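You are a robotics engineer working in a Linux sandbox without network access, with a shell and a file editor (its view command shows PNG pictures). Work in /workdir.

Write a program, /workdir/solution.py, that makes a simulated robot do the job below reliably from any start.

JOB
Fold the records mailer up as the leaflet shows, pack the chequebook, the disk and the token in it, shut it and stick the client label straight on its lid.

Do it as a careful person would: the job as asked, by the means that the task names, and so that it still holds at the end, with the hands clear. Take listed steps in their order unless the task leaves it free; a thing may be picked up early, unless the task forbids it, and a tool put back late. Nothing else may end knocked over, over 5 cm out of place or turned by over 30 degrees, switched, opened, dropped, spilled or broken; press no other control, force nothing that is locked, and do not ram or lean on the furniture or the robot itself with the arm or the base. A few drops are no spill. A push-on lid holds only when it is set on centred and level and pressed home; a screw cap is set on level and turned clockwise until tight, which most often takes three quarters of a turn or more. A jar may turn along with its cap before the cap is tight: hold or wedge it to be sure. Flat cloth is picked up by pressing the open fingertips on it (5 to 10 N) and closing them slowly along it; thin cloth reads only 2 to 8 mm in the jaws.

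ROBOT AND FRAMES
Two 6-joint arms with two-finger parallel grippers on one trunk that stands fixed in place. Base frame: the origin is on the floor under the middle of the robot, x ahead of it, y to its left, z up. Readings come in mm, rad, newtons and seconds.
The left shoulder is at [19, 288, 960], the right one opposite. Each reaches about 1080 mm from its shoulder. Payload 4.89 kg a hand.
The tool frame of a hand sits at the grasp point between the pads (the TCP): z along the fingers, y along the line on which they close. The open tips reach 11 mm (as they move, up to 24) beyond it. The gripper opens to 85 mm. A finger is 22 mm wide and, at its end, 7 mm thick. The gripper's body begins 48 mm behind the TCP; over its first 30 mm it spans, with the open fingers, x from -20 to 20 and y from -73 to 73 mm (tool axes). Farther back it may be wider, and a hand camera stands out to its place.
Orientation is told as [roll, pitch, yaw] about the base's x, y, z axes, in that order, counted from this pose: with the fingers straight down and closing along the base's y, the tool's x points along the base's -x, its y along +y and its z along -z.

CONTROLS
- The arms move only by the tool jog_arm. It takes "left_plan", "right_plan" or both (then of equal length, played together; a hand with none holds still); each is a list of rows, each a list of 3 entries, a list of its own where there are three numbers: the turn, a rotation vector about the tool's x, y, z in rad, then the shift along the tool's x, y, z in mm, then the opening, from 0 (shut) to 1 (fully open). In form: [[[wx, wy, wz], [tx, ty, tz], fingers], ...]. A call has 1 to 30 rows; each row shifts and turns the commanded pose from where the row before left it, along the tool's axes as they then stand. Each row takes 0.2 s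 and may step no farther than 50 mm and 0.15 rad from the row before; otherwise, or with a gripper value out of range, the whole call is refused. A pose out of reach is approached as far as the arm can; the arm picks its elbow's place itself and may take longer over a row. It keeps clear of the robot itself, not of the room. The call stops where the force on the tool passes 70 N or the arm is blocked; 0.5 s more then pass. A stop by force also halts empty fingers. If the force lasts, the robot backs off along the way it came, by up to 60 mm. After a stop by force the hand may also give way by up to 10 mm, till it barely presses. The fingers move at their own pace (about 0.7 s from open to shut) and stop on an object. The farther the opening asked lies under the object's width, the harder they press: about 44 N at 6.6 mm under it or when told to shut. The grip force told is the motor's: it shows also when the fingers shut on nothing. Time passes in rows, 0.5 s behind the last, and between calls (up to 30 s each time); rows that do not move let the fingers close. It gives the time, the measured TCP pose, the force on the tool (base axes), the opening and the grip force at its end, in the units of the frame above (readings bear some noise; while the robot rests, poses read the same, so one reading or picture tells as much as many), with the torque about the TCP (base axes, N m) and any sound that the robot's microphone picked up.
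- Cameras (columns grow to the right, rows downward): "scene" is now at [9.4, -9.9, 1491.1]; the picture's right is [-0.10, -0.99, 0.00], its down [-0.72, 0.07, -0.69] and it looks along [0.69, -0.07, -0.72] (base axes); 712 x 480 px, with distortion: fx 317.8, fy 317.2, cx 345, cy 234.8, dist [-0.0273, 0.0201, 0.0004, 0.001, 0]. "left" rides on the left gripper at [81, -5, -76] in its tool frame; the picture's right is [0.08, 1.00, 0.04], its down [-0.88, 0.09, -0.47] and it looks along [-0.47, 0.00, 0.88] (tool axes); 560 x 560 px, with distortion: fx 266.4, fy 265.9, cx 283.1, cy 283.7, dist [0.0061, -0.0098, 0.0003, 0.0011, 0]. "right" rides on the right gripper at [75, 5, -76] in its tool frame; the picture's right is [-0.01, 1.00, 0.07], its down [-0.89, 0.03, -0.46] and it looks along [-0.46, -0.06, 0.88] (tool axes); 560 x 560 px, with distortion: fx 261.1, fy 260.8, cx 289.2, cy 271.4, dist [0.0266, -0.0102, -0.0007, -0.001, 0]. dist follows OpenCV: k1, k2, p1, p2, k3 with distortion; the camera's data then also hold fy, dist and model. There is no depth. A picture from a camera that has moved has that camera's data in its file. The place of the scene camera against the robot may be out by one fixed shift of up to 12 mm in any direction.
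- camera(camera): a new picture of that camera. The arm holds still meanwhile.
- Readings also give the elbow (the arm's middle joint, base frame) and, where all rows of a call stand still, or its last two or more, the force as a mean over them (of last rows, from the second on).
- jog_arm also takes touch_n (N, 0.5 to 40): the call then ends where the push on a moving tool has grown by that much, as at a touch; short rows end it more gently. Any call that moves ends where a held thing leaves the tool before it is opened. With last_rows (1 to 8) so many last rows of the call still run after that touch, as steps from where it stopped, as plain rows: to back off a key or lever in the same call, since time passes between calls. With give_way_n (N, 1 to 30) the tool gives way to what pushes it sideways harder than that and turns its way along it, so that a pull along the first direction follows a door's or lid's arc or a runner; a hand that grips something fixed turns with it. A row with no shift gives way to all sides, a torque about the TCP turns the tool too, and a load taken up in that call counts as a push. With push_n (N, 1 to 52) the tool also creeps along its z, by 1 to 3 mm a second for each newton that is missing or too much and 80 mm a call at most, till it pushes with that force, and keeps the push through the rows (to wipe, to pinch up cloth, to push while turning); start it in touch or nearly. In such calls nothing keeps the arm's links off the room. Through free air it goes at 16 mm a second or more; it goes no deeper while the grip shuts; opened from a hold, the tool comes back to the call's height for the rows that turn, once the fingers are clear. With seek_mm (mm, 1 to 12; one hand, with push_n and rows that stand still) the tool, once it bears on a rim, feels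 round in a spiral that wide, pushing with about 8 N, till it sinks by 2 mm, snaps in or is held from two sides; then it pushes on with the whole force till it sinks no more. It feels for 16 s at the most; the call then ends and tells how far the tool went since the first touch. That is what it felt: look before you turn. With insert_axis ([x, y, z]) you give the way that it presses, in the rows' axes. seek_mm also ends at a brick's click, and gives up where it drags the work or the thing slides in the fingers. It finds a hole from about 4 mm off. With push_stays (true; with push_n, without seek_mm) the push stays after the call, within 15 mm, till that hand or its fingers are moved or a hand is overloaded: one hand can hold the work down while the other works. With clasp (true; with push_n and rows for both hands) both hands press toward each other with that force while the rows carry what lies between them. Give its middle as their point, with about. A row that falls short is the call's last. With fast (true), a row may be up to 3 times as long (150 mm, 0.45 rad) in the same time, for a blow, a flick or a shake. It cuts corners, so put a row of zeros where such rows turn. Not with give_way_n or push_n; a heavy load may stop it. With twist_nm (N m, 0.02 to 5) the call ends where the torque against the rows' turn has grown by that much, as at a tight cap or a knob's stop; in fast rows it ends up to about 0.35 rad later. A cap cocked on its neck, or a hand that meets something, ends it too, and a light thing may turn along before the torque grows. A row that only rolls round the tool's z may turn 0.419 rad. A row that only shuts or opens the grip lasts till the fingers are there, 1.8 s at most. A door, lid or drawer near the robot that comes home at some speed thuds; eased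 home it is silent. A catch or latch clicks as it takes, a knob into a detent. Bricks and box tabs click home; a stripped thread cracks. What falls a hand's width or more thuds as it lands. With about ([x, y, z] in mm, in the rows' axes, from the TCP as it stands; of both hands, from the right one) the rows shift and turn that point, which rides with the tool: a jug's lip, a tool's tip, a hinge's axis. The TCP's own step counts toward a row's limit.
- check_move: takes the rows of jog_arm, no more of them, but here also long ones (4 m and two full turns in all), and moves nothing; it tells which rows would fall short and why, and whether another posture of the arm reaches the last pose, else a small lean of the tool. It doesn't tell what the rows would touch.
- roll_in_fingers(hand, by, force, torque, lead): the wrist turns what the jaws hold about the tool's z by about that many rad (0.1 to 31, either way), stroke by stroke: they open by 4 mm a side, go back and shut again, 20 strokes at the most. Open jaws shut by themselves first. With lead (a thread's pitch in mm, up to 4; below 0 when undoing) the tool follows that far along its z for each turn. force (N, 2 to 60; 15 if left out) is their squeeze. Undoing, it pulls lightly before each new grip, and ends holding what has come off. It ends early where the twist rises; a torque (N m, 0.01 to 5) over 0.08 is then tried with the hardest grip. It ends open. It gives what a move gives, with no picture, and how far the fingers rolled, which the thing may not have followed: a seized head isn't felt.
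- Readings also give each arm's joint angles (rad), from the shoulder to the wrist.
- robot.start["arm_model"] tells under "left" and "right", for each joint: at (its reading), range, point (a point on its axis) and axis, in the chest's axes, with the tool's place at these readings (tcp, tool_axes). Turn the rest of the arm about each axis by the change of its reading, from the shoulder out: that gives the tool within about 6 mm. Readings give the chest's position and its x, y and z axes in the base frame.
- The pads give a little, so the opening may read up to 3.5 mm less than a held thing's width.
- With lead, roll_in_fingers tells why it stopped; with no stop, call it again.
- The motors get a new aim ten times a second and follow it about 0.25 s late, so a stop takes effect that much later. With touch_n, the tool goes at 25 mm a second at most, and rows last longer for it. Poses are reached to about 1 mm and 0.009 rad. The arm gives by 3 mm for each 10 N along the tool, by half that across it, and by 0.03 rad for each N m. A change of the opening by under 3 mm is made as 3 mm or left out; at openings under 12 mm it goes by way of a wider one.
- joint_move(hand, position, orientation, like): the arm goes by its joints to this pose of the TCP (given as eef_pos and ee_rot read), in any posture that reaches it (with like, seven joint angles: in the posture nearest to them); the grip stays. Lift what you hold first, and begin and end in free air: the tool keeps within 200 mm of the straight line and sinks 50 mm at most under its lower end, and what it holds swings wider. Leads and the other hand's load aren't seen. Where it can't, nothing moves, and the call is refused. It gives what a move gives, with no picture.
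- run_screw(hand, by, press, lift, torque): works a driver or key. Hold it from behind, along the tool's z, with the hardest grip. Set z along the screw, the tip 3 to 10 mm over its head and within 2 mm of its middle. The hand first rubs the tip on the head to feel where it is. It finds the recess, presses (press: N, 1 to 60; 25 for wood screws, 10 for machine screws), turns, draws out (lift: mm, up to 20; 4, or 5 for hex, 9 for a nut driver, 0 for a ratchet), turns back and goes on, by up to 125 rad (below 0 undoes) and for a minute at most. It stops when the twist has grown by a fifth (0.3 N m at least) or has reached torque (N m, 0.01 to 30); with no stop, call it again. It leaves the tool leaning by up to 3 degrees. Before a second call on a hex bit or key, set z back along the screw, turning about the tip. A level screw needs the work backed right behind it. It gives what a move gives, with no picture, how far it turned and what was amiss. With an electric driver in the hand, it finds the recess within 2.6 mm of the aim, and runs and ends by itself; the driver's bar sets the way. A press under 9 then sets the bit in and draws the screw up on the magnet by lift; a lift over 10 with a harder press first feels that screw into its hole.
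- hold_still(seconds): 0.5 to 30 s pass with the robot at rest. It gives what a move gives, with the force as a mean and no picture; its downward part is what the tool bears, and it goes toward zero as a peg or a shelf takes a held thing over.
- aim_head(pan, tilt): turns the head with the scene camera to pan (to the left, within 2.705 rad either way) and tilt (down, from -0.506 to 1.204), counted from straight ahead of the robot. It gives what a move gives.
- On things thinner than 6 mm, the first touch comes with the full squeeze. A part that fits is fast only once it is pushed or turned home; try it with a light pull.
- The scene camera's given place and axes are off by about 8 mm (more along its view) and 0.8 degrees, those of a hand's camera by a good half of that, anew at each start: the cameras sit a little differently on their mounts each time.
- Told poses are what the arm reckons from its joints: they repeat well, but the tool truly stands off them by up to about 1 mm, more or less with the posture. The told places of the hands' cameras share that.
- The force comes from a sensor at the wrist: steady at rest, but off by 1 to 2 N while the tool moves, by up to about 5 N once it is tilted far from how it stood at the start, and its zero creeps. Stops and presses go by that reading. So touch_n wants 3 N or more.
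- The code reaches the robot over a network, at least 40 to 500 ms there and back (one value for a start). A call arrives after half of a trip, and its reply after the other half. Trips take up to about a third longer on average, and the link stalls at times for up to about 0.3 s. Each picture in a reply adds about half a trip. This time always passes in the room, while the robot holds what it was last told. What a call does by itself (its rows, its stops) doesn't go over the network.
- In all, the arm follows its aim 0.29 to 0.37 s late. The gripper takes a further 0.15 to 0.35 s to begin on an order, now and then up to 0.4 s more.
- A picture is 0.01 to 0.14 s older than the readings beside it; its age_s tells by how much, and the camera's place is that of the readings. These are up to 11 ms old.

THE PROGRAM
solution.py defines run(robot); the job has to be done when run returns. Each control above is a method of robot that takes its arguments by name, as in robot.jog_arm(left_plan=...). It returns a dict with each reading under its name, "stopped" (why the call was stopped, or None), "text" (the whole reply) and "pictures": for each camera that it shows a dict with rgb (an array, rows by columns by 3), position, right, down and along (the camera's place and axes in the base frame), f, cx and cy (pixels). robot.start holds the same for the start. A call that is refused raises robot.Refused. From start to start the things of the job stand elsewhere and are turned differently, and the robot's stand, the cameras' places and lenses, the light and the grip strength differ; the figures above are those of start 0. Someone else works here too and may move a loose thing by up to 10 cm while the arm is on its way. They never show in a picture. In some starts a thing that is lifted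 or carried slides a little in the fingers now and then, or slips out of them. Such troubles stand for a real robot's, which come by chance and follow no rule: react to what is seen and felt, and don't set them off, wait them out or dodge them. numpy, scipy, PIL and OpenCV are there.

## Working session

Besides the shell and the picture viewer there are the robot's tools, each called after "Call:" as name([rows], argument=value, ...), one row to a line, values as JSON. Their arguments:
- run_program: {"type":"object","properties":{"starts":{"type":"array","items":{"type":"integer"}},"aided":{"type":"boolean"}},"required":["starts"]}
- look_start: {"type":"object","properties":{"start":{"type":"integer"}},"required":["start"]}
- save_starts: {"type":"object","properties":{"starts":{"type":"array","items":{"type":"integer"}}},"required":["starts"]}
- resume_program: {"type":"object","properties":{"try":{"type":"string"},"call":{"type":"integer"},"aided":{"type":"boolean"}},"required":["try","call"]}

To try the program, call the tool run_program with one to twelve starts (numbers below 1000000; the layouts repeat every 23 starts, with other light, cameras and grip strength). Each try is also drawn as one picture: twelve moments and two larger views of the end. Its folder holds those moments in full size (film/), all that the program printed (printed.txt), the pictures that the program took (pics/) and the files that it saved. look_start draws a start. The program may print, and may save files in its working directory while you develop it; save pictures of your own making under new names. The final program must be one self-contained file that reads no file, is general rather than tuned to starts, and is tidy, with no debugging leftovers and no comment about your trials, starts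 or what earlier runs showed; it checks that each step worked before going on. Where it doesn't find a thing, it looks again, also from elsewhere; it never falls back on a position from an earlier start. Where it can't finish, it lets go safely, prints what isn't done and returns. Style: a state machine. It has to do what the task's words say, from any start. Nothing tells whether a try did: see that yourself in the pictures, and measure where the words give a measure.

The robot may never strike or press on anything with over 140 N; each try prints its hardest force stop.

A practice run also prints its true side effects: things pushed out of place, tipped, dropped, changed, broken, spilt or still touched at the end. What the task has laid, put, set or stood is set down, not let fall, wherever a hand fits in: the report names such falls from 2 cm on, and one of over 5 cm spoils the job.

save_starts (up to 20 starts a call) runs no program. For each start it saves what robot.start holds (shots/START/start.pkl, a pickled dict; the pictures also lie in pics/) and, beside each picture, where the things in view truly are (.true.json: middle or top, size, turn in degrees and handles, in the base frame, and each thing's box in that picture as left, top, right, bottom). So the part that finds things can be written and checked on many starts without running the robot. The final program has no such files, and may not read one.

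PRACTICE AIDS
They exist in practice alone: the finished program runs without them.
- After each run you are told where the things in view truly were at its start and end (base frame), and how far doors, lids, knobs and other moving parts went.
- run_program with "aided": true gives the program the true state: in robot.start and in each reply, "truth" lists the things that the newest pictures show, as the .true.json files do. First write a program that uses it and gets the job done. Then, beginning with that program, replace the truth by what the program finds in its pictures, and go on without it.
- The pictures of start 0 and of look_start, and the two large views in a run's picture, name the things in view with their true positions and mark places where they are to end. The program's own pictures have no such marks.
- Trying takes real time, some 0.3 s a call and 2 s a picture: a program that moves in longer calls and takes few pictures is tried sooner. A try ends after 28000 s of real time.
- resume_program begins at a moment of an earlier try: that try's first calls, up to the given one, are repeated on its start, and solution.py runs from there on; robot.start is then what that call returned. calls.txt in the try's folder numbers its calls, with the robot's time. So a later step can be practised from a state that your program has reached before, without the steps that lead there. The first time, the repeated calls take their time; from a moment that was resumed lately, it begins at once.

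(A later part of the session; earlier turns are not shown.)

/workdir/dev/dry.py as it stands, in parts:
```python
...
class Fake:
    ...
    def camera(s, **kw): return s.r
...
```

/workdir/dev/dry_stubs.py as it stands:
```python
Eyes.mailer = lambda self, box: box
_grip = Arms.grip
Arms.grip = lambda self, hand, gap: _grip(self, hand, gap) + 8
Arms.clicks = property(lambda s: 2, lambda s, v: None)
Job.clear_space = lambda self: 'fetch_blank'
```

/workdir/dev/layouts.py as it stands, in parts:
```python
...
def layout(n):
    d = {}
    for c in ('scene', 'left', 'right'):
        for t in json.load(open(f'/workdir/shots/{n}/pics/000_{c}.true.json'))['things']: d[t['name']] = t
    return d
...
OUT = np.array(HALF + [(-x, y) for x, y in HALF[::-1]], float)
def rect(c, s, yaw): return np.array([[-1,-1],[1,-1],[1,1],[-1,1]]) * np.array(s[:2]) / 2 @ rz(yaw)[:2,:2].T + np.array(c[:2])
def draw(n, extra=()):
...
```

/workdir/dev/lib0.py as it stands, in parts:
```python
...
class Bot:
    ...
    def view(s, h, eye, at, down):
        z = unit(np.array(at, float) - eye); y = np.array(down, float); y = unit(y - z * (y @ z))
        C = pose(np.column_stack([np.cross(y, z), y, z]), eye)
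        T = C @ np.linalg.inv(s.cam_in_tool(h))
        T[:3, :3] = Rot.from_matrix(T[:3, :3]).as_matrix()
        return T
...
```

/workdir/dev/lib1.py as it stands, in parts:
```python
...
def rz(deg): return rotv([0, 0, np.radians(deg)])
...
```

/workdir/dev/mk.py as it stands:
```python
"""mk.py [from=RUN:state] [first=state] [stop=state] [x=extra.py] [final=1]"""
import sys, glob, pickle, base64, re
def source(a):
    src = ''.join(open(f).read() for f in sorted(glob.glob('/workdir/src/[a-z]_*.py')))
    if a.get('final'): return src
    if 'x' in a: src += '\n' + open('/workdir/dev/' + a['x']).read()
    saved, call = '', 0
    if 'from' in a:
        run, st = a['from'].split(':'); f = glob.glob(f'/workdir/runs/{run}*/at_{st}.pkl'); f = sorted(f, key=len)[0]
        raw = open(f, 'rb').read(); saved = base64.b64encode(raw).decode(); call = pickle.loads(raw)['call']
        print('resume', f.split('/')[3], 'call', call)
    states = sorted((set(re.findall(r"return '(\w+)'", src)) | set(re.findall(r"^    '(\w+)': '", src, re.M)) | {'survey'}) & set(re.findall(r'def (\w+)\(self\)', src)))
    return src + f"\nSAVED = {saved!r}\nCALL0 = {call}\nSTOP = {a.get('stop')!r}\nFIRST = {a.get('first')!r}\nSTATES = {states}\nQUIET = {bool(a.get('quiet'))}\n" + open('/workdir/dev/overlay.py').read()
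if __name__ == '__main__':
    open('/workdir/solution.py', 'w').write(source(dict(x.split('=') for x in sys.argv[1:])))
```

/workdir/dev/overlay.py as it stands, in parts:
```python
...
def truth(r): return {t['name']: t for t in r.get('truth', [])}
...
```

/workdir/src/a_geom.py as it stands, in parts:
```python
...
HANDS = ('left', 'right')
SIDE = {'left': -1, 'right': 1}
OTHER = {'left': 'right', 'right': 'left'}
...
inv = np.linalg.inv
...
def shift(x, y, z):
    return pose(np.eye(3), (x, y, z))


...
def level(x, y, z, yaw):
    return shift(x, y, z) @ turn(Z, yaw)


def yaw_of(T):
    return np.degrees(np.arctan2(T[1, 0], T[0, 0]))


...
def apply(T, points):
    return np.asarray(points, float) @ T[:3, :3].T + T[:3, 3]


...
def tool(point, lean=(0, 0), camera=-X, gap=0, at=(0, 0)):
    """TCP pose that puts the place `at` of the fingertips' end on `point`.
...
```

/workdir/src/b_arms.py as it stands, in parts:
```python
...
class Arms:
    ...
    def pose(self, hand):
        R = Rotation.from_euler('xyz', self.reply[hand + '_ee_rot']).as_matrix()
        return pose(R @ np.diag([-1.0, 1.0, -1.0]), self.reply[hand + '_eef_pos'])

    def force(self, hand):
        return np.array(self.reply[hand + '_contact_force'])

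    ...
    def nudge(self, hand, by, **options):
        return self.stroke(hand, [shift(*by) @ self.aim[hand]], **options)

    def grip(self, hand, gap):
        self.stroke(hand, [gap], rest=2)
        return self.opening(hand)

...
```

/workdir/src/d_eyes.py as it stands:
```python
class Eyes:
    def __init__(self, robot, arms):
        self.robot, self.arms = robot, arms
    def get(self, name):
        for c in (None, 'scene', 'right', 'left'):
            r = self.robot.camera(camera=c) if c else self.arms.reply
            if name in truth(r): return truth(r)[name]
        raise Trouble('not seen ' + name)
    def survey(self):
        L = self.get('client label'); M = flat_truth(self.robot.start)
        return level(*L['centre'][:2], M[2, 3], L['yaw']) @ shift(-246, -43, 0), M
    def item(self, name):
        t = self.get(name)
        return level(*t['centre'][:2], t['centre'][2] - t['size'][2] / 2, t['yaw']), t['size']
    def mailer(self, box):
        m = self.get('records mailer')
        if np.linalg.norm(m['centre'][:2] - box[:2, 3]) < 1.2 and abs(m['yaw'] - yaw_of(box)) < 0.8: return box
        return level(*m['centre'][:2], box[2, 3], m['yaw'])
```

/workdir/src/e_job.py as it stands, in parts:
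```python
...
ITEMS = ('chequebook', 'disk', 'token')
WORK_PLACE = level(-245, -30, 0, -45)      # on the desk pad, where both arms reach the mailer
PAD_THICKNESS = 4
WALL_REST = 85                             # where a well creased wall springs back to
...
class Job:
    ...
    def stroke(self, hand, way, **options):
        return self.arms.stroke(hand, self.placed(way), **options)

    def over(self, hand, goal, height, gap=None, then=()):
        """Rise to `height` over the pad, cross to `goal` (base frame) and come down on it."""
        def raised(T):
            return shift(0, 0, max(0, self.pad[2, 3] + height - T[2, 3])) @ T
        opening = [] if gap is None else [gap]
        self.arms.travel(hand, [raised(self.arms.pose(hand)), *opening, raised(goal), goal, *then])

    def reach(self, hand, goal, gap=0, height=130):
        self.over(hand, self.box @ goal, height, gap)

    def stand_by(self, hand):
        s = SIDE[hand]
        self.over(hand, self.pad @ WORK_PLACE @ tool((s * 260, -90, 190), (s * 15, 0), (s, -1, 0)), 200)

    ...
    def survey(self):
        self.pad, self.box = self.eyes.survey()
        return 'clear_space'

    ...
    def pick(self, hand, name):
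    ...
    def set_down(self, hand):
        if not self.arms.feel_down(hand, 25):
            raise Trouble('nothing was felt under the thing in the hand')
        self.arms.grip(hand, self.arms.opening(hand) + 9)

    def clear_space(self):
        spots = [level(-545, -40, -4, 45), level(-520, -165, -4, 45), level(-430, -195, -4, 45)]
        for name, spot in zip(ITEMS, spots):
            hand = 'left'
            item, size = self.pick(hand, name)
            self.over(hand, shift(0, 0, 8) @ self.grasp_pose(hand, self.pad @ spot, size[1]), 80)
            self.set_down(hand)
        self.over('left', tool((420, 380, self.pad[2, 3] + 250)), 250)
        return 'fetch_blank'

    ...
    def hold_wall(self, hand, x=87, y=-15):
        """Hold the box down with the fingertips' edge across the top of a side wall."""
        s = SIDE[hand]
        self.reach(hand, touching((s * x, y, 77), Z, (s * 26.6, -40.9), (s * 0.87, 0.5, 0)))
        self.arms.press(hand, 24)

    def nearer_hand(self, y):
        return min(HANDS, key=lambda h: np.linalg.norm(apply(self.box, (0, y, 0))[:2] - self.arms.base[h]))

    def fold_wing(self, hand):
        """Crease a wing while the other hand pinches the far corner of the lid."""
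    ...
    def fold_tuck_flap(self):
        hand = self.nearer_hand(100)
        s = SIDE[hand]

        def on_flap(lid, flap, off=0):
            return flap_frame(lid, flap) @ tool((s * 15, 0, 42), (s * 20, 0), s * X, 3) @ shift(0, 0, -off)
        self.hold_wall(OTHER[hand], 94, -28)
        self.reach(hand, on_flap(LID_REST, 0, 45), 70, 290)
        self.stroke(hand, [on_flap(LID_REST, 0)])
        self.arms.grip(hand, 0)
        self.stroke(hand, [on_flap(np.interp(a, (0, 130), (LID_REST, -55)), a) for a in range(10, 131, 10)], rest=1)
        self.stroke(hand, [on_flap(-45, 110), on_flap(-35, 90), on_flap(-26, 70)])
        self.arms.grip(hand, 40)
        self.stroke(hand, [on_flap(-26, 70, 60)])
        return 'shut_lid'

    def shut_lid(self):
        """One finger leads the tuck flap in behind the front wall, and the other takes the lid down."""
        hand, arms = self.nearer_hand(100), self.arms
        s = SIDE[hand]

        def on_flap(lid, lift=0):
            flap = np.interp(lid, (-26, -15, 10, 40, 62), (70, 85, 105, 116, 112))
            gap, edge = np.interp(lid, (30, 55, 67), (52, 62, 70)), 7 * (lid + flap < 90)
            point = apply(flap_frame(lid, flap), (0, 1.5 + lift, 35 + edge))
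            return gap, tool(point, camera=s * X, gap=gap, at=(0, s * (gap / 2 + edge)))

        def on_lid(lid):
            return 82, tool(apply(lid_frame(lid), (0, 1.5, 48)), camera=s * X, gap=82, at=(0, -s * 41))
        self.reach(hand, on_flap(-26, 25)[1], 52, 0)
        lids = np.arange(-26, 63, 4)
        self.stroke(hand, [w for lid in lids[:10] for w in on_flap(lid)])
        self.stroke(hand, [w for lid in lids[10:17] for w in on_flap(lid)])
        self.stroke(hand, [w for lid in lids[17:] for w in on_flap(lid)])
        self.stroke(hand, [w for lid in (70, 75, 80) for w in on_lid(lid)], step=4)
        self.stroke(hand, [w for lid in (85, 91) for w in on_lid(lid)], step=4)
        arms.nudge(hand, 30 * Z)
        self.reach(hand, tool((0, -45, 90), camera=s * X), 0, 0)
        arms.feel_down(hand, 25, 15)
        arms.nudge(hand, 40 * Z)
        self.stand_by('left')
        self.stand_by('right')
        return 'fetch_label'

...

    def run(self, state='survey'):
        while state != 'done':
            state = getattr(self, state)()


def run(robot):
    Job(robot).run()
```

Call:
resume_program(try="039_start0", call=141, aided=true)

```text
start 0: the program ran to its end; ended at 446 s after 43 calls; force stops 0; side effects: none; picture: runs/041_start0/film.png
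truly, at the start (base frame, mm): records mailer middle [799.0, -316.0, 738.0], turned -46.0 degrees; chequebook middle [737.0, -42.0, 744.0], turned 91.0 degrees; records mailer inside top [802.0, -313.0, 740.0], turned -46.0 degrees; disk middle [522.0, -40.0, 743.0], turned 8.0 degrees; token middle [807.0, 28.0, 745.0], turned 142.0 degrees; client label middle [1080.0, -372.0, 807.0], turned -40.0 degrees; records mailer left front ear middle [654.0, -298.0, 738.0], turned to -0.0 degrees (shut 90.0, open 0.0); records mailer front wall middle [733.0, -380.0, 738.0], turned to 0.0 degrees (shut 90.0, open 0.0); records mailer left wall top middle [686.0, -198.0, 738.0], turned to -0.0 degrees (shut 90.0, open 0.0); records mailer left outer wall middle [712.0, -225.0, 738.0], turned to -0.0 degrees (shut 90.0, open 0.0); records mailer left inner wall middle [660.0, -172.0, 738.0], turned to -0.0 degrees (shut 90.0, open 0.0); records mailer right front ear middle [813.0, -461.0, 738.0], turned to -0.0 degrees (shut 90.0, open 0.0)
truly, at the end (base frame, mm): records mailer middle [654.0, -111.0, 738.0], turned -86.0 degrees; chequebook middle [420.0, 73.0, 740.0], turned -176.0 degrees; records mailer inside top [658.0, -111.0, 740.0], turned -86.0 degrees; disk middle [359.0, -39.0, 740.0], turned 6.0 degrees; token middle [409.0, -120.0, 741.0], turned -175.0 degrees; client label middle [1081.0, -372.0, 807.0], turned -40.0 degrees; records mailer left wall top middle [648.0, -24.0, 807.0], turned to 91.1 degrees (shut 90.0, open 0.0); records mailer right wall top middle [660.0, -199.0, 808.0], turned to 79.6 degrees (shut 90.0, open 0.0); records mailer left lid wing middle [710.0, -25.0, 870.0], turned to 84.6 degrees (shut 90.0, open 0.0); records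 mailer right lid wing middle [722.0, -188.0, 870.0], turned to 85.2 degrees (shut 90.0, open 0.0); records mailer left front ear middle [615.0, -26.0, 772.0], turned to 89.5 degrees (shut 90.0, open 0.0); records mailer left outer wall middle [647.0, -20.0, 773.0], turned to 89.6 degrees (shut 90.0, open 0.0); records mailer right outer wall middle [661.0, -202.0, 773.0], turned to 89.7 degrees (shut 90.0, open 0.0); records mailer left inner wall middle [648.0, -27.0, 773.0], turned to 88.3 degrees (shut 90.0, open 0.0); records mailer right inner wall middle [660.0, -195.0, 775.0], turned to 99.7 degrees (shut 90.0, open 0.0); records mailer right back ear middle [693.0, -196.0, 772.0], turned to 89.5 degrees (shut 90.0, open 0.0)
truly, parts that move: records mailer left front ear turns from 90 (shut) to 0 (open) degrees: -0 at the start, -0 to 90 on the way, 89.5 at the end; records mailer front wall turns from 90 (shut) to 0 (open) degrees: 0 at the start, 0 to 89.5 on the way, 89.5 at the end; records mailer left wall top turns from 90 (shut) to 0 (open) degrees: -0 at the start, -0 to 91.1 on the way, 91.1 at the end; records mailer left outer wall turns from 90 (shut) to 0 (open) degrees: -0 at the start, -0 to 90.3 on the way, 89.6 at the end; records mailer left inner wall turns from 90 (shut) to 0 (open) degrees: -0 at the start, -0 to 88.4 on the way, 88.3 at the end; records mailer right front ear turns from 90 (shut) to 0 (open) degrees: -0 at the start, -0 to 89.5 on the way, 89.5 at the end; records mailer back wall turns from 90 (shut) to 0 (open) degrees: 89.2 at the start, 89.2 to 91.1 on the way, 89.4 at the end; records mailer left lid wing turns from 90 (shut) to 0 (open) degrees: 0.5 at the start, 0.5 to 162.2 on the way, 84.6 at the end
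== fold_wings call 141 t=338
142 stand_by:2 L -256,-90,191 F1,0,0 g24.8 M(1,0,0 y0 t0) LFe=90 RFe=90 LO=90 LT=91 LI=88 RO=90 RT=80 RI=100 
143 fold_wing:10 R 99,102,220 F-2,1,0 g60.0 B=89 Lid=-16 RBe=90 
144 fold_wing:11 R 60,88,172 F-2,1,0 g60.0 
145 fold_wing:12 R 57,87,168 F-1,1,0 g2.9 
146 fold_wing:13 L -169,97,128 F4,0,-1 g0.0 M(0,0,0 y0 t0) 
147 fold_wing:14 L -40,57,140 F2,-2,-1 g0.0 M(1,0,1 y0 t0) LW=162 
148 fold_wing:15 L -155,41,144 F4,0,-2 g0.0 M(0,0,0 y0 t0) LW=85 
149 fold_wing:16 R 57,87,168 F-1,1,0 g30.0 
150 fold_wing:17 R 97,101,217 F-1,1,0 g30.0 
151 stand_by:2 R 263,-83,190 F-1,0,0 g30.0 F=89 
152 stand_by:2 L -258,-90,190 F2,-1,-1 g0.0 
153 fold_wing:10 L -100,102,221 F3,0,-2 g60.4 
154 fold_wing:11 L -60,88,172 F2,0,-1 g60.4 
155 fold_wing:12 L -57,87,168 F3,0,-1 g3.1 
156 fold_wing:13 R 169,97,129 F-1,0,0 g0.0 
157 fold_wing:14 R 40,58,140 F1,-2,0 g0.0 M(-1,0,1 y0 t0) RW=163 
158 fold_wing:15 R 156,42,144 F-2,-1,-1 g0.0 M(0,1,0 y0 t0) RW=85 
159 fold_wing:16 L -57,87,169 F3,0,-1 g30.0 
160 fold_wing:17 L -96,101,217 F2,-1,-2 g30.0 
161 stand_by:2 L -257,-90,190 F2,0,-1 g30.0 
162 stand_by:2 R 263,-82,191 F-1,0,0 g0.0 
== fold_tuck_flap call 162 t=391
163 hold_wall:3 L -93,-29,82 F3,0,0 g0.0 
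164 hold_wall:4 L -93,-28,73 F3,-3,23 g0.0 
165 fold_tuck:7 R 33,116,268 F-1,0,1 g70.0 
166 fold_tuck:8 R 18,104,227 F-1,1,1 g70.0 
167 fold_tuck:9 R 15,102,220 F-1,1,1 g2.9 
168 fold_tuck:10 R 15,113,149 F2,0,7 g2.9 Lid=-54 Tk=130 
169 fold_tuck:11 R 16,80,203 F3,-1,2 g2.9 B=91 Lid=-28 Tk=71 
170 fold_tuck:12 R 16,79,204 F2,-2,0 g40.0 Lid=-26 Tk=67 
171 fold_tuck:13 R 36,40,244 F2,-3,-1 g40.0 
== shut_lid call 171 t=416
172 shut_lid:13 R -0,132,222 F0,0,0 g52.0 M(0,1,1 y0 t0) B=89 Lid=-35 Tk=53 
173 shut_lid:15 R 1,33,173 F0,1,5 g52.0 M(0,1,0 y0 t0) Lid=-16 Tk=130 
174 shut_lid:16 R 1,-2,131 F-1,0,2 g55.2 Lid=-22 Tk=121 
175 shut_lid:17 R 1,-15,90 F0,0,0 g67.2 Lid=-26 
176 shut_lid:18 R 0,-30,81 F0,1,0 g82.3 
177 shut_lid:19 R -0,-31,72 F0,0,0 g82.3 
178 shut_lid:20 R -0,-31,102 F0,0,0 g82.3 
179 shut_lid:21 R 1,-45,90 F0,1,0 g0.0 
180 shut_lid:22 R 1,-45,65 F0,0,1 g0.0 
181 shut_lid:23 R 1,-45,105 F0,0,0 g0.0 
182 stand_by:2 L -94,-28,83 F3,-1,0 g0.0 
183 stand_by:2 L -256,-91,190 F1,-1,0 g0.0 
184 stand_by:2 R 262,-82,191 F-1,0,0 g0.0 
== fetch_label call 184 t=446
END LFe=90 RFe=90 LO=90 LT=91 LI=88 RO=90 RT=80 RI=100 B=89 Lid=-26 RBe=90 LW=85 F=89 RW=85 Tk=121
```

```bash
cd /workdir && head -c -2900 runs/041_start0/printed.txt | cut -c1-160
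```

```text
(no output)
```

```bash
cd /workdir && python - <<'E'
s=open('src/e_job.py').read()
s=s.replace("self.reach(hand, on_flap(-26, 25)[1], 52, 0)","self.reach(hand, on_flap(-26, 25)[1], 52, 270)")
s=s.replace("        self.stroke(hand, [w for lid in lids[:10] for w in on_flap(lid)])\n","        self.stroke(hand, [w for lid in lids[:5] for w in on_flap(lid)])\n        self.stroke(hand, [w for lid in lids[5:10] for w in on_flap(lid)])\n")
open('src/e_job.py','w').write(s)
E
python dev/mk.py from=041:shut_lid
```

```text
resume 041_start0 call 171
```

Call:
resume_program(try="041_start0", call=171, aided=true)

```text
start 0: the program ran to its end; ended at 447 s after 14 calls; force stops 0; side effects: none; picture: runs/042_start0/film.png
truly, at the start (base frame, mm): records mailer middle [799.0, -316.0, 738.0], turned -46.0 degrees; chequebook middle [737.0, -42.0, 744.0], turned 91.0 degrees; records mailer inside top [802.0, -313.0, 740.0], turned -46.0 degrees; disk middle [522.0, -40.0, 743.0], turned 8.0 degrees; token middle [807.0, 28.0, 745.0], turned 142.0 degrees; client label middle [1080.0, -372.0, 807.0], turned -40.0 degrees; records mailer left front ear middle [654.0, -298.0, 738.0], turned to -0.0 degrees (shut 90.0, open 0.0); records mailer front wall middle [733.0, -380.0, 738.0], turned to 0.0 degrees (shut 90.0, open 0.0); records mailer left wall top middle [686.0, -198.0, 738.0], turned to -0.0 degrees (shut 90.0, open 0.0); records mailer left outer wall middle [712.0, -225.0, 738.0], turned to -0.0 degrees (shut 90.0, open 0.0); records mailer left inner wall middle [660.0, -172.0, 738.0], turned to -0.0 degrees (shut 90.0, open 0.0); records mailer right front ear middle [813.0, -461.0, 738.0], turned to -0.0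 degrees (shut 90.0, open 0.0)
truly, at the end (base frame, mm): records mailer middle [654.0, -111.0, 738.0], turned -86.0 degrees; chequebook middle [420.0, 73.0, 740.0], turned -176.0 degrees; records mailer inside top [658.0, -111.0, 740.0], turned -86.0 degrees; disk middle [359.0, -39.0, 740.0], turned 6.0 degrees; token middle [409.0, -120.0, 741.0], turned -175.0 degrees; client label middle [1081.0, -372.0, 807.0], turned -40.0 degrees; records mailer left wall top middle [648.0, -24.0, 807.0], turned to 94.6 degrees (shut 90.0, open 0.0); records mailer right wall top middle [660.0, -199.0, 808.0], turned to 79.6 degrees (shut 90.0, open 0.0); records mailer left front ear middle [615.0, -26.0, 772.0], turned to 89.5 degrees (shut 90.0, open 0.0); records mailer left outer wall middle [647.0, -20.0, 773.0], turned to 89.7 degrees (shut 90.0, open 0.0); records mailer right outer wall middle [660.0, -202.0, 773.0], turned to 89.7 degrees (shut 90.0, open 0.0); records mailer left lid wing middle [650.0, -31.0, 779.0], turned to 88.2 degrees (shut 90.0, open 0.0); records mailer left inner wall middle [648.0, -27.0, 773.0], turned to 85.7 degrees (shut 90.0, open 0.0); records mailer right inner wall middle [660.0, -195.0, 775.0], turned to 99.7 degrees (shut 90.0, open 0.0); records mailer right back ear middle [692.0, -196.0, 771.0], turned to 89.5 degrees (shut 90.0, open 0.0); records mailer lid middle [654.0, -111.0, 805.0], turned to 91.5 degrees (shut 90.0, open 0.0)
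truly, parts that move: records mailer left front ear turns from 90 (shut) to 0 (open) degrees: -0 at the start, -0 to 89.9 on the way, 89.5 at the end; records mailer front wall turns from 90 (shut) to 0 (open) degrees: 0 at the start, 0 to 89.5 on the way, 89.3 at the end; records mailer left wall top turns from 90 (shut) to 0 (open) degrees: -0 at the start, -0 to 94.7 on the way, 94.6 at the end; records mailer left outer wall turns from 90 (shut) to 0 (open) degrees: -0 at the start, -0 to 90.3 on the way, 89.7 at the end; records mailer left inner wall turns from 90 (shut) to 0 (open) degrees: -0 at the start, -0 to 88.4 on the way, 85.7 at the end; records mailer right front ear turns from 90 (shut) to 0 (open) degrees: -0 at the start, -0 to 89.5 on the way, 89.5 at the end; records mailer back wall turns from 90 (shut) to 0 (open) degrees: 89.2 at the start, 89.2 to 91.1 on the way, 90.8 at the end; records mailer left lid wing turns from 90 (shut) to 0 (open) degrees: 0.5 at the start, 0.5 to 162.2 on the way, 88.2 at the end
== shut_lid call 171 t=416
172 shut_lid:13 R -0,132,223 F-1,1,0 g52.0 M(0,1,0 y0 t0) F=90 B=91 Lid=-26 Tk=67 LW=85 RW=85 LFe=90 LO=90 LT=91 LI=88 
173 shut_lid:15 R 0,71,193 F1,1,1 g52.0 Lid=-9 Tk=87 
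174 shut_lid:16 R 0,32,171 F1,0,2 g52.0 Lid=11 Tk=103 RT=80 
175 shut_lid:17 R 0,-2,133 F0,0,5 g55.9 Lid=27 Tk=112 LT=94 LI=86 
176 shut_lid:18 R 0,-14,93 F-1,2,6 g68.8 Lid=61 Tk=114 LW=89 RW=89 
177 shut_lid:19 R 0,-29,83 F1,0,4 g83.5 Lid=75 Tk=101 
178 shut_lid:20 R 0,-31,73 F1,0,3 g83.2 Lid=86 Tk=93 
179 shut_lid:21 R 0,-31,102 F0,1,0 g82.8 
180 shut_lid:22 R 1,-45,90 F0,1,0 g0.0 
181 shut_lid:23 R 0,-45,69 F1,-1,9 g0.0 Lid=92 Tk=88 
182 shut_lid:24 R 1,-45,105 F0,0,0 g0.0 
183 stand_by:2 L -94,-28,82 F2,-1,0 g0.0 
184 stand_by:2 L -256,-91,191 F1,-1,-1 g0.0 RFe=90 RI=100 
185 stand_by:2 R 263,-82,189 F-1,0,0 g0.0 RO=90 
== fetch_label call 185 t=447
END F=90 B=91 Lid=92 Tk=88 LW=89 RW=89 LFe=90 LO=90 LT=94 LI=86 RT=80 RFe=90 RI=100 RO=90
```

```bash
cd /workdir && ls runs/004_start0/pics | grep png | tr '\n' ' '; ls tmp pics; cat dev/sheet.py dev/layouts.py
```

```text
000_left.png 000_right.png 000_scene.png 002_right.png 004_right.png 007_right.png 009_right.png 012_right.png 014_right.png 016_right.png 019_right.png 021_right.png 022_left.png 023_scene.png pics:

tmp:
a.png
b.png
sheet0.png
sheet1.png
t.py
import sys
from PIL import Image, ImageDraw
# usage: sheet.py out cols scale rot files...
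out, cols, scale, rot = sys.argv[1], int(sys.argv[2]), float(sys.argv[3]), int(sys.argv[4])
fs = sys.argv[5:]
ims = [Image.open(f).convert('RGB').rotate(rot) for f in fs]
ims = [i.resize((int(i.width*scale), int(i.height*scale)), Image.LANCZOS) for i in ims]
w = max(i.width for i in ims); h = max(i.height for i in ims)
W = Image.new('RGB', (w*cols, h*((len(ims)+cols-1)//cols)))
for k, (i, f) in enumerate(zip(ims, fs)):
    d = ImageDraw.Draw(i); n = f.split('/')[-1][:-4]; d.rectangle([0, 0, 7*len(n), 12], fill='black'); d.text((1, 0), n, fill='yellow')
    W.paste(i, (w*(k % cols), h*(k//cols)))
W.save(out)
import json, pickle
exec(open('/workdir/dev/lib1.py').read())
def layout(n):
    d = {}
    for c in ('scene', 'left', 'right'):
        for t in json.load(open(f'/workdir/shots/{n}/pics/000_{c}.true.json'))['things']: d[t['name']] = t
    return d
HALF = [(0,-127),(87.5,-127),(116,-122.5),(141,-108.5),(141,-65),(90,-61),(160,-59.5),(167,-55.5),(236,-52.5),(236,52.5),(167,55.5),(160,59.5),(90,61),(141,65),(141,108.5),(116,122.5),(80,128),(115,144),(139.5,178),(139.5,214),(80,235),(75.5,243),(75.5,285),(55,304),(0,304)]
OUT = np.array(HALF + [(-x, y) for x, y in HALF[::-1]], float)
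def rect(c, s, yaw): return np.array([[-1,-1],[1,-1],[1,1],[-1,1]]) * np.array(s[:2]) / 2 @ rz(yaw)[:2,:2].T + np.array(c[:2])
def draw(n, extra=()):
    d = layout(n); im = np.full((330, 330, 3), 255, np.uint8)
    def poly(P, col, fill=True):
        q = np.round(np.c_[130 - P[:,1]/4.5, 325 - P[:,0]/4.5]).astype(np.int32)
        cv2.fillPoly(im, [q], col) if fill else cv2.polylines(im, [q], True, col)
    L = d['client label']; R = rz(L['yaw'])[:2,:2]; l = np.array(L['centre'][:2]); pc = l - R @ [246, 43]
    poly(rect(pc + R @ [30,140], (1400,800), L['yaw']), (190,220,230)); poly(rect(pc, (740,470), L['yaw']), (170,110,60))
    poly(rect(l + R @ [-256,329+60], (420,100), L['yaw']), (120,120,120)); poly(rect(l + R @ [0,73], (75,140), L['yaw']), (0,0,0))
    m = d['records mailer']; poly(OUT @ rz(m['yaw'])[:2,:2].T + m['centre'][:2], (100,150,190))
    for k, col in (('chequebook',(0,160,0)),('disk',(0,0,200)),('token',(0,220,240))):
        if k in d: poly(rect(d[k]['centre'], d[k]['size'], d[k]['yaw']), col)
    for y in (420,-420): poly(rect((60,y),(60,60),0), (0,0,0))
    for P in extra: poly(P, (255,0,255), False)
    cv2.putText(im, str(n), (3,15), 0, 0.5, (0,0,0))
    return im, pc, L['yaw']
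if __name__ == '__main__':
    ims = []
    for n in range(23):
        im, pc, yaw = draw(n); ims.append(im); m = layout(n)['records mailer']
        print(n, pc.round(), yaw, 'blank in pad', (rz(-yaw)[:2,:2] @ (m['centre'][:2] - pc)).round(), m['yaw'] - yaw)
    ims.append(ims[0] * 0)
    cv2.imwrite('/workdir/tmp/a.png', np.vstack([np.hstack(ims[i:i+6]) for i in range(0, 24, 6)]))
```

View /workdir/runs/004_start0/pics/021_right.png

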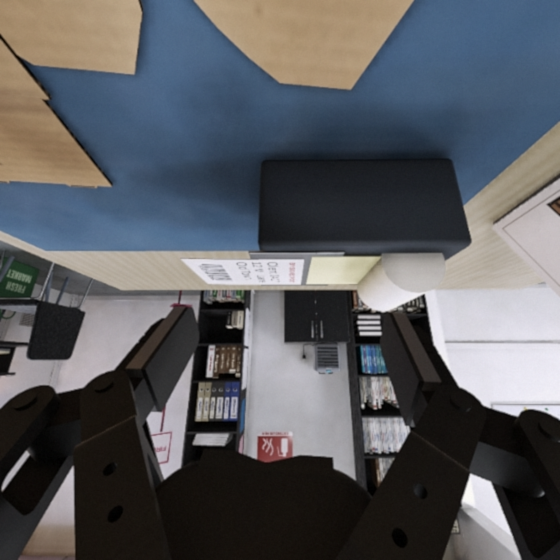

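```bash
cd /workdir && python dev/sheet.py tmp/a.png 2 1.0 180 runs/004_start0/pics/012_right.png runs/004_start0/pics/014_right.png runs/004_start0/pics/016_right.png runs/004_start0/pics/019_right.png; python - <<'E'
import json,glob
names=set()
for f in glob.glob('/workdir/shots/*/pics/*.true.json'):
    for t in json.load(open(f))['things']:
        if t['name'] not in names:
            names.add(t['name'])
            if 'label' in t['name'] or t['name'].endswith('lid') or not t['name'].startswith('records'): print(t)
print(names)
E
```

```text
{'name': 'chequebook', 'centre': [573.0, -12.0, 756.0], 'size': [94.0, 54.0, 15.0], 'yaw': -35.0, 'tilt': 0, 'foot_top_z': [748.0, 764.0], 'box': [317, 278, 352, 313]}
{'name': 'disk', 'centre': [827.0, 7.0, 757.0], 'size': [90.0, 55.0, 17.0], 'yaw': -19.0, 'tilt': 0, 'foot_top_z': [748.0, 765.0], 'box': [310, 222, 334, 244]}
{'name': 'token', 'centre': [719.0, 108.0, 756.0], 'size': [70.0, 42.0, 16.0], 'yaw': -41.0, 'tilt': 0, 'foot_top_z': [748.0, 764.0], 'box': [278, 249, 304, 271]}
{'name': 'client label', 'centre': [1079.0, -349.0, 819.0], 'size': [60.0, 80.0, 0.0], 'yaw': -42.0, 'tilt': 0, 'foot_top_z': [818.0, 820.0], 'box': [399, 161, 425, 174]}
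{'name': 'blue desk pad', 'centre': [848.0, -156.0, 743.0], 'size': [740.0, 470.0, 4.0], 'yaw': -38.0, 'tilt': 0, 'foot_top_z': [741.0, 745.0], 'box': [264, 174, 490, 345]}
{'name': 'mailer leaflet', 'centre': [852.0, 175.0, 877.0], 'size': [420.0, 193.0, 265.0], 'yaw': -7.0, 'tilt': 0, 'foot_top_z': [744.0, 1010.0], 'box': [205, 148, 293, 271]}
{'name': 'records mailer lid', 'centre': [811.0, -103.0, 750.0], 'moves': 'turns', 'axis': [1.0, -0.04, 0.0], 'pivot': [809.0, -161.0, 750.0], 'now': -0.0, 'shut_open': [90.0, 0.0], 'box': [322, 203, 358, 236]}
{'records mailer', 'records mailer left outer wall', 'records mailer right outer wall', 'records mailer back wall', 'records mailer right front ear', 'records mailer right wall top', 'records mailer inside', 'records mailer left inner wall', 'records mailer lid', 'records mailer left back ear', 'token', 'records mailer right inner wall', 'records mailer left lid wing', 'records mailer left wall top', 'chequebook', 'mailer leaflet', 'client label', 'blue desk pad', 'disk', 'records mailer left front ear', 'records mailer front wall', 'records mailer tuck flap'}
```

View /workdir/tmp/a.png

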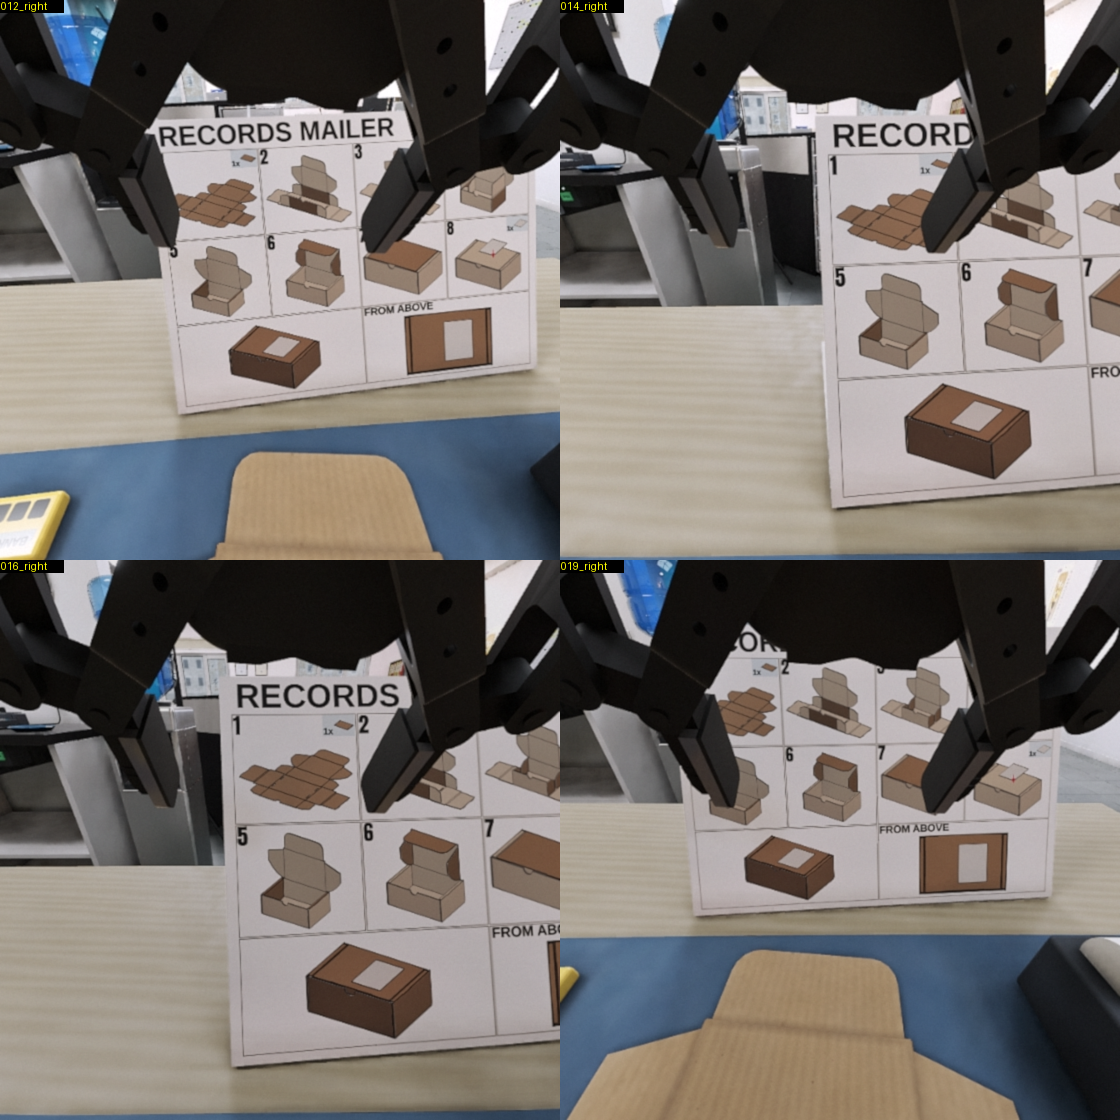

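```bash
cd /workdir && cat > tmp/t.py <<'E'
exec(open('/workdir/dev/layouts.py').read().split("if __name__")[0])
ims=[]
for n in (0,4,7,22,1,12):
    im,pc,yaw=draw(n); R=rz(yaw)[:2,:2]
    wy=min(yaw-45,-78)
    c=pc+R@[-245,-30]
    ex=[OUT@rz(wy)[:2,:2].T+c]+[rect(pc+R@p,(90,53),yaw+45) for p in ((-545,-40),(-520,-165),(-430,-195))]
    im=draw(n,ex)[0]; ims.append(im); print(n,pc.round(),yaw,c.round(),wy,layout(n)['client label']['centre'])
cv2.imwrite('/workdir/tmp/a.png',np.vstack([np.hstack(ims[:3]),np.hstack(ims[3:])]))
E
python tmp/t.py
```

```text
0 [ 864. -247.] -40.0 [ 657. -112.] -85.0 [1080.0, -372.0, 807.0]
4 [ 798. -431.] -52.0 [ 623. -256.] -97.0 [983.0, -598.0, 800.0]
7 [ 812. -193.] -8.0 [ 566. -189.] -78 [1062.0, -185.0, 819.0]
22 [ 831. -183.] -4.0 [ 584. -196.] -78 [1079.0, -157.0, 804.0]
1 [ 852. -409.] -48.0 [ 666. -247.] -93.0 [1049.0, -563.0, 815.0]
12 [839. -98.] -42.0 [637.  43.] -87.0 [1051.0, -231.0, 805.0]
```

View /workdir/tmp/a.png

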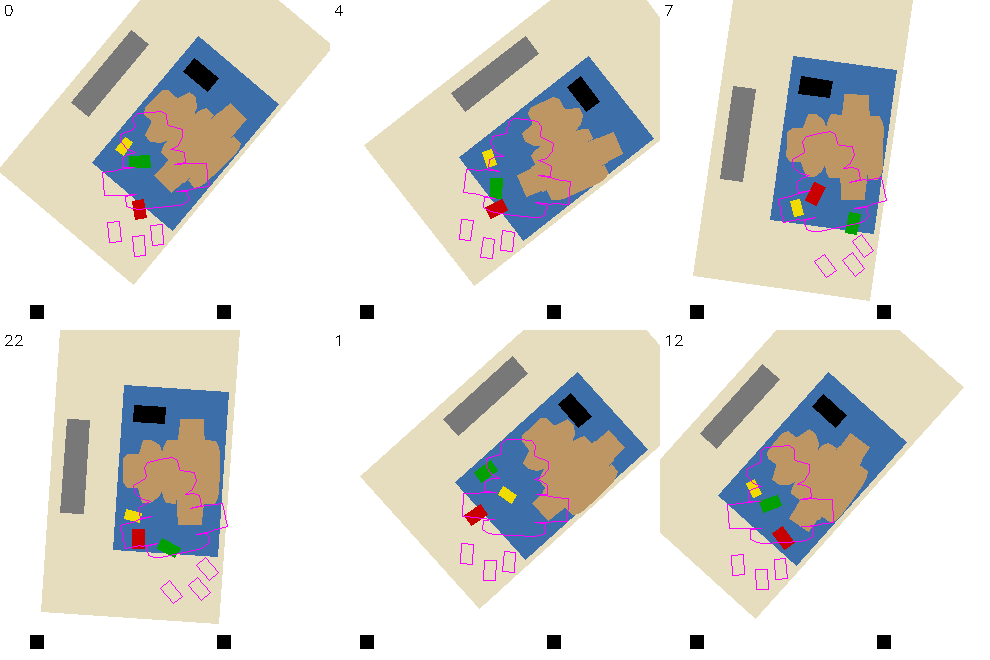

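```bash
cd /workdir && python - <<'E'
s=open('src/e_job.py').read()
s=s.replace("WORK_PLACE = level(-245, -30, 0, -45)      # on the desk pad, where both arms reach the mailer\n","")
s=s.replace("""        self.pad, self.box = self.eyes.survey()
""","""        self.pad, self.box = self.eyes.survey()
""")
s=s.replace("self.pad @ WORK_PLACE","self.work_place()")
s=s.replace('''    def stand_by(self, hand):''','''    def work_place(self):
        """On the near end of the desk pad, facing the robot: both arms reach the mailer there."""
        return self.pad @ level(-245, -30, 0, np.clip(-80 - yaw_of(self.pad), -60, -45))

    def nearer_hand(self, point):
        return min(HANDS, key=lambda h: np.linalg.norm(point[:2] - self.arms.base[h]))

    def stand_clear(self, hand):
        """Out of the other arm's way and of the head's view."""
        place = (520, self.work_place()[1, 3] - SIDE[hand] * 430, self.pad[2, 3] + 290)
        self.over(hand, tool(place), 250)

    def stand_by(self, hand):''')
s=s.replace('''    def nearer_hand(self, y):
        return min(HANDS, key=lambda h: np.linalg.norm(apply(self.box, (0, y, 0))[:2] - self.arms.base[h]))

''','')
s=s.replace("self.nearer_hand(100)","self.nearer_hand(self.box[:3, 3])")
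s=s.replace('''        self.hold_wall(OTHER[hand], 94, -28)
        self.reach(hand, on_flap(LID''','''        self.hold_wall(OTHER[hand])
        self.reach(hand, on_flap(LID''')
s=s.replace('''        self.stroke(hand, [on_flap(-26, 70, 60)])
        return 'shut_lid'
''','''        self.stroke(hand, [on_flap(-26, 70, 60)])
        return 'pack'

    def pack(self):
        hand = self.nearer_hand(self.box[:3, 3])
        self.stand_clear(OTHER[hand])
        floor = 3
        for name in ITEMS:
            item, size = self.pick(hand, name)
            self.over(hand, self.box @ tool((0, 4, floor + 10), camera=-Y, gap=size[1]), 125)
            print('weight', self.arms.force(hand))
            self.set_down(hand)
            self.arms.nudge(hand, (95 - floor) * Z, step=45)
            print('empty', self.arms.force(hand))
            floor += size[2]
        return 'shut_lid'
''')
s=s.replace('''        self.reach(hand, on_flap(-26, 25)[1], 52, 270)
''','''        self.reach(hand, on_flap(-26, 25)[1], 52, 270)
        self.hold_wall(OTHER[hand], 94, -28)
''')
i=s.index("        lids = np.arange(-26, 63, 4)"); j=s.index("    def run(self, state")
s=s[:i]+'''        self.stroke(hand, [w for lid in range(-26, 63, 4) for w in on_flap(lid)])
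        self.stroke(hand, [w for lid in (70, 75, 80, 85, 91) for w in on_lid(lid)], step=4)
        self.reach(hand, tool((0, -42, 95), camera=s * X), 0, 125)
        self.stroke(hand, [tool((0, -42, 71), camera=s * X)], step=5, rest=1)
        self.stand_by(hand)
        self.stand_by(OTHER[hand])
        return 'fetch_label'

    def fetch_label(self):
        hand, arms = 'right', self.arms
        label = self.eyes.label()
        pinch = label @ tool((0, -27, 0), (0, -76), -X)
        self.over(hand, pinch @ shift(0, 0, -40), 200, 20)
        self.shot('ready')
        arms.stroke(hand, [pinch])
        arms.grip(hand, 0)
        self.shot('gripped')
        for by in ((0, -2, 12), (0, 0, 12), (0, 2, 12), (0, 0, 15), (0, -20, 30)):
            arms.nudge(hand, label[:3, :3] @ by, step=4)
            self.shot('lift')
        return 'stick_label'

    def shot(self, text):
        r = self.arms.robot.camera(camera='right')
        t = truth(r).get('client label')
        if t: print(text, apply(inv(self.arms.pose('right')), t['centre']), apply(inv(self.box), t['centre']), t['size'], t['yaw'], t['tilt'], t['foot_top_z'])

    def stick_label(self):
        hand, arms = 'right', self.arms
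        self.reach(hand, tool((19, -27, 130), (0, -70), -X), 0, 160)
        self.shot('over')
        return 'done'

'''+s[j:]
s=s.replace('''            hand = 'left'
            item, size = self.pick(hand, name)
''','''            item, size = self.pick(hand, name)
''').replace('''        for name, spot in zip(ITEMS, spots):
''','''        hand = self.nearer_hand(self.work_place()[:3, 3])
        self.stand_clear(OTHER[hand])
        for name, spot in zip(ITEMS, spots):
''').replace("        self.over('left', tool((420, 380, self.pad[2, 3] + 250)), 250)\n","        self.stand_clear('left')\n")
open('src/e_job.py','w').write(s)
s=open('src/d_eyes.py').read()
s=s.replace("    def mailer(","    def label(self):\n        t = truth(self.robot.start).get('client label') or self.get('client label')\n        return level(*t['centre'], t['yaw'])\n    def mailer(")
open('src/d_eyes.py','w').write(s)
E
sed -i '/clear_space/d' dev/dry_stubs.py; python dev/dry.py | grep -v "press_tabs.* 23 starts"
```

```text
22 TROUBLE ik; 7 TROUBLE ik; 
stretch left raise_back_wall:12 3 starts; worst 0.22@6 0.25@3 0.3@0
low right fetch_label:4 21 starts; worst 56@12 62@14 62@19
low right fetch_label:6 21 starts; worst 44@12 49@14 50@9
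low right fetch_label:10 21 starts; worst 47@12 52@14 53@9
stretch right fetch_label:6 2 starts; worst 0.23@6 0.29@10
stretch right fetch_label:10 2 starts; worst 0.24@6 0.3@10
limit2 right clear_space:6 2 starts; worst 0.03@7 0.04@22
limit2 right set_down:1<clear_space:7 2 starts; worst 0.01@7 0.03@22
limit2 right pick:3<clear_space:5 2 starts; worst 0.07@7 0.07@22
near roll_over:17<roll_right_wall:1 2 starts; worst 139@22 145@7
near lock_right_wall:1 2 starts; worst 138@22 144@7
near press_tabs_home:6<lock_right_wall:3 2 starts; worst 132@22 139@7
stretch right fetch_label:4 1 starts; worst 0.25@7
IKFAIL right fetch_label:4 2 starts; worst -101@7 -74@22
stretch right pack:6 1 starts; worst 0.27@14
```

```bash
cd /workdir && python - <<'E'
s=open('src/e_job.py').read()
s=s.replace("tool((0, -27, 0), (0, -76), -X)","tool((0, -26, -1), (0, -62), -X)").replace("self.over(hand, pinch @ shift(0, 0, -40), 200, 20)","self.over(hand, shift(*label[:3, 1] * -40) @ pinch, 140, 30)").replace("(19, -27, 130), (0, -70)","(19, -27, 150), (0, -62)")
open('src/e_job.py','w').write(s)
E
python dev/dry.py | grep  "label\|TROUB"; python dev/mk.py from=041:shut_lid first=pack
```

```text
22 TROUBLE ik; 7 TROUBLE ik; 
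stretch right fetch_label:4 1 starts; worst 0.2@7
IKFAIL right fetch_label:4 2 starts; worst -100@7 -94@22
resume 041_start0 call 171
```

Call:
resume_program(try="041_start0", call=171, aided=true)

```text
start 0: the program ran to its end; ended at 529 s after 54 calls; force stops 0; side effects: records label is still touched; picture: runs/043_start0/film.png
truly, at the start (base frame, mm): records mailer middle [799.0, -316.0, 738.0], turned -46.0 degrees; chequebook middle [737.0, -42.0, 744.0], turned 91.0 degrees; records mailer inside top [802.0, -313.0, 740.0], turned -46.0 degrees; disk middle [522.0, -40.0, 743.0], turned 8.0 degrees; token middle [807.0, 28.0, 745.0], turned 142.0 degrees; client label middle [1080.0, -372.0, 807.0], turned -40.0 degrees; records mailer left front ear middle [654.0, -298.0, 738.0], turned to -0.0 degrees (shut 90.0, open 0.0); records mailer front wall middle [733.0, -380.0, 738.0], turned to 0.0 degrees (shut 90.0, open 0.0); records mailer left wall top middle [686.0, -198.0, 738.0], turned to -0.0 degrees (shut 90.0, open 0.0); records mailer left outer wall middle [712.0, -225.0, 738.0], turned to -0.0 degrees (shut 90.0, open 0.0); records mailer left inner wall middle [660.0, -172.0, 738.0], turned to -0.0 degrees (shut 90.0, open 0.0); records mailer right front ear middle [813.0, -461.0, 738.0], turned to -0.0 degrees (shut 90.0, open 0.0)
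truly, at the end (base frame, mm): records mailer middle [617.0, -65.0, 738.0], turned -115.0 degrees; disk middle [619.0, -71.0, 762.0], turned -25.0 degrees; client label middle [651.0, -129.0, 871.0], turned -86.0 degrees; records mailer right lid wing middle [579.0, -136.0, 822.0], turned to 88.4 degrees (shut 90.0, open 0.0); records mailer lid middle [628.0, -70.0, 842.0], turned to 51.5 degrees (shut 90.0, open 0.0); records mailer right wall top middle [579.0, -145.0, 808.0], turned to 79.6 degrees (shut 90.0, open 0.0); records mailer tuck flap middle [560.0, -38.0, 869.0], turned to 52.8 degrees (shut 90.0, open 0.0); records mailer right inner wall middle [581.0, -141.0, 775.0], turned to 99.7 degrees (shut 90.0, open 0.0); records mailer right outer wall middle [578.0, -148.0, 773.0], turned to 89.7 degrees (shut 90.0, open 0.0); records mailer right back ear middle [608.0, -158.0, 771.0], turned to 89.5 degrees (shut 90.0, open 0.0); records mailer back wall middle [670.0, -90.0, 773.0], turned to 91.0 degrees (shut 90.0, open 0.0); records mailer front wall middle [564.0, -40.0, 773.0], turned to 90.7 degrees (shut 90.0, open 0.0); records mailer left lid wing middle [648.0, 9.0, 822.0], turned to 88.4 degrees (shut 90.0, open 0.0); records mailer left wall top middle [654.0, 14.0, 807.0], turned to 93.8 degrees (shut 90.0, open 0.0); records mailer left outer wall middle [655.0, 17.0, 773.0], turned to 89.6 degrees (shut 90.0, open 0.0); blue desk pad middle [865.0, -248.0, 735.0], turned -40.0 degrees
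truly, parts that move: records mailer left front ear turns from 90 (shut) to 0 (open) degrees: -0 at the start, -0 to 90 on the way, 89.5 at the end; records mailer front wall turns from 90 (shut) to 0 (open) degrees: 0 at the start, 0 to 91.1 on the way, 90.7 at the end; records mailer left wall top turns from 90 (shut) to 0 (open) degrees: -0 at the start, -0 to 94.9 on the way, 93.8 at the end; records mailer left outer wall turns from 90 (shut) to 0 (open) degrees: -0 at the start, -0 to 90.3 on the way, 89.6 at the end; records mailer left inner wall turns from 90 (shut) to 0 (open) degrees: -0 at the start, -0 to 88.3 on the way, 85.6 at the end; records mailer right front ear turns from 90 (shut) to 0 (open) degrees: -0 at the start, -0 to -0 on the way, -0 at the end; records mailer left back ear turns from 90 (shut) to 0 (open) degrees: 89.7 at the start, 89.5 to 90 on the way, 89.5 at the end; records mailer tuck flap turns from 90 (shut) to 0 (open) degrees: 67.4 at the start, 43 to 118.1 on the way, 52.8 at the end
28 F0,0,0 g50.4 
weight [ 0.  -0.3  0.3]
185 set_down:1 R 2,3,22 F0,0,1 g50.4 right hand): the force on the tool changed
186 set_down:3 R 2,3,24 F0,0,1 g60.0 
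187 pack:9 R 3,4,101 F0,0,0 g60.0 
empty [-0.1 -0.2  0.2]
188 pick:3 R -9,-244,44 F0,0,1 g60.0 
189 pick:7 R -8,-244,3 F0,0,1 g60.0 
190 pick:8 R -8,-245,-0 F0,1,1 g42.0 
191 pack:6 R 1,4,44 F0,0,0 g42.0 
weight [-0.1  0.1 -0.2]
192 set_down:1 R 1,4,37 F0,0,1 g42.0 right hand): the force on the tool changed
193 set_down:3 R 1,4,38 F0,0,1 g50.9 
194 pack:9 R 1,4,100 F0,0,0 g50.9 
empty [0.  0.3 0.2]
== shut_lid call 194 t=467
195 shut_lid:13 R 0,132,222 F0,0,1 g50.9 
196 hold_wall:3 L -94,-29,82 F3,-1,-1 g0.0 
197 hold_wall:4 L -93,-28,73 F0,-4,25 g0.0 
198 hold_wall:4 L -94,-29,74 F3,-1,23 g0.0 
199 shut_lid:15 R -0,-13,93 F1,2,6 g68.0 Lid=60 Tk=118 LW=88 RW=89 LT=95 LI=86 
200 shut_lid:16 R -0,-29,74 F1,1,6 g82.3 Lid=84 Tk=62 
201 shut_lid:17 R 1,-42,93 F0,0,1 g0.0 Lid=79 Tk=67 
202 shut_lid:17 R 0,-42,94 F1,0,1 g0.0 
203 shut_lid:18 R -0,-43,76 F2,-5,14 g0.0 F=91 Lid=87 Tk=43 
204 stand_by:2 R 264,-81,183 F-1,0,0 g0.0 Lid=54 Tk=53 
205 stand_by:2 R 263,-81,190 F0,0,0 g0.0 
206 stand_by:2 L -94,-30,82 F2,-1,-1 g0.0 Lid=49 
207 stand_by:2 L -257,-91,191 F2,-1,0 g0.0 
== fetch_label call 207 t=504
209 fetch_lab:4 R 338,362,71 F2,-3,0 g30.0 
ready [ 0.4 30.3 82.1] [290.2 407.8  70.2] [60.0, 80.0, 0.0] -40.0 0 [807.0, 808.0]
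211 fetch_lab:6 R 310,389,72 F2,-3,0 g30.0 
212 fetch_lab:7 R 309,390,71 F2,-3,1 g0.4 
gripped [ 0.1 11.5 45.7] [291.1 406.7  71.2] [60.0, 80.0, 0.0] -40.0 17 [801.0, 816.0]
214 fetch_lab:10 R 310,388,83 F1,-3,0 g0.4 
lift [-0.2  8.5 48. ] [292.  405.6  79.2] [60.0, 80.0, 0.0] -40.0 11 [807.0, 826.0]
216 fetch_lab:10 R 310,388,95 F2,-3,0 g0.4 
lift [-0.7  2.8 49.7] [293.  405.5  85.2] [60.0, 80.0, 0.0] -40.0 22 [807.0, 837.0]
218 fetch_lab:10 R 309,389,107 F2,-3,0 g0.4 
lift [-0.3 -3.  49.8] [293.9 404.5  92.2] [60.0, 80.0, 0.0] -40.0 33 [808.0, 850.0]
220 fetch_lab:10 R 309,389,122 F2,-3,0 g0.4 
lift [-0.4 -3.4 49.9] [293.9 404.5 107.2] [60.0, 80.0, 0.0] -40.0 33 [823.0, 865.0]
222 fetch_lab:10 R 324,375,152 F2,-3,0 g0.4 
lift [-0.4 -3.2 50.1] [309.  390.4 137.2] [60.0, 80.0, 0.0] -40.0 33 [853.0, 895.0]
== stick_label call 223 t=524
224 stick_lab:2 R 18,-26,150 F4,-4,2 g0.4 M(-48,-33,0 y-29 t0) Lid=51 
over [ 0.3 -3.3 51.5] [ 17.8  -3.3 134.2] [60.0, 80.0, 0.0] -86.0 33 [850.0, 892.0]
END F=91 B=91 Lid=51 Tk=53 LW=88 RW=89 LFe=90 LBe=90 LO=90 LT=95 LI=86 RBe=90 RO=90 RT=80 RI=100
```

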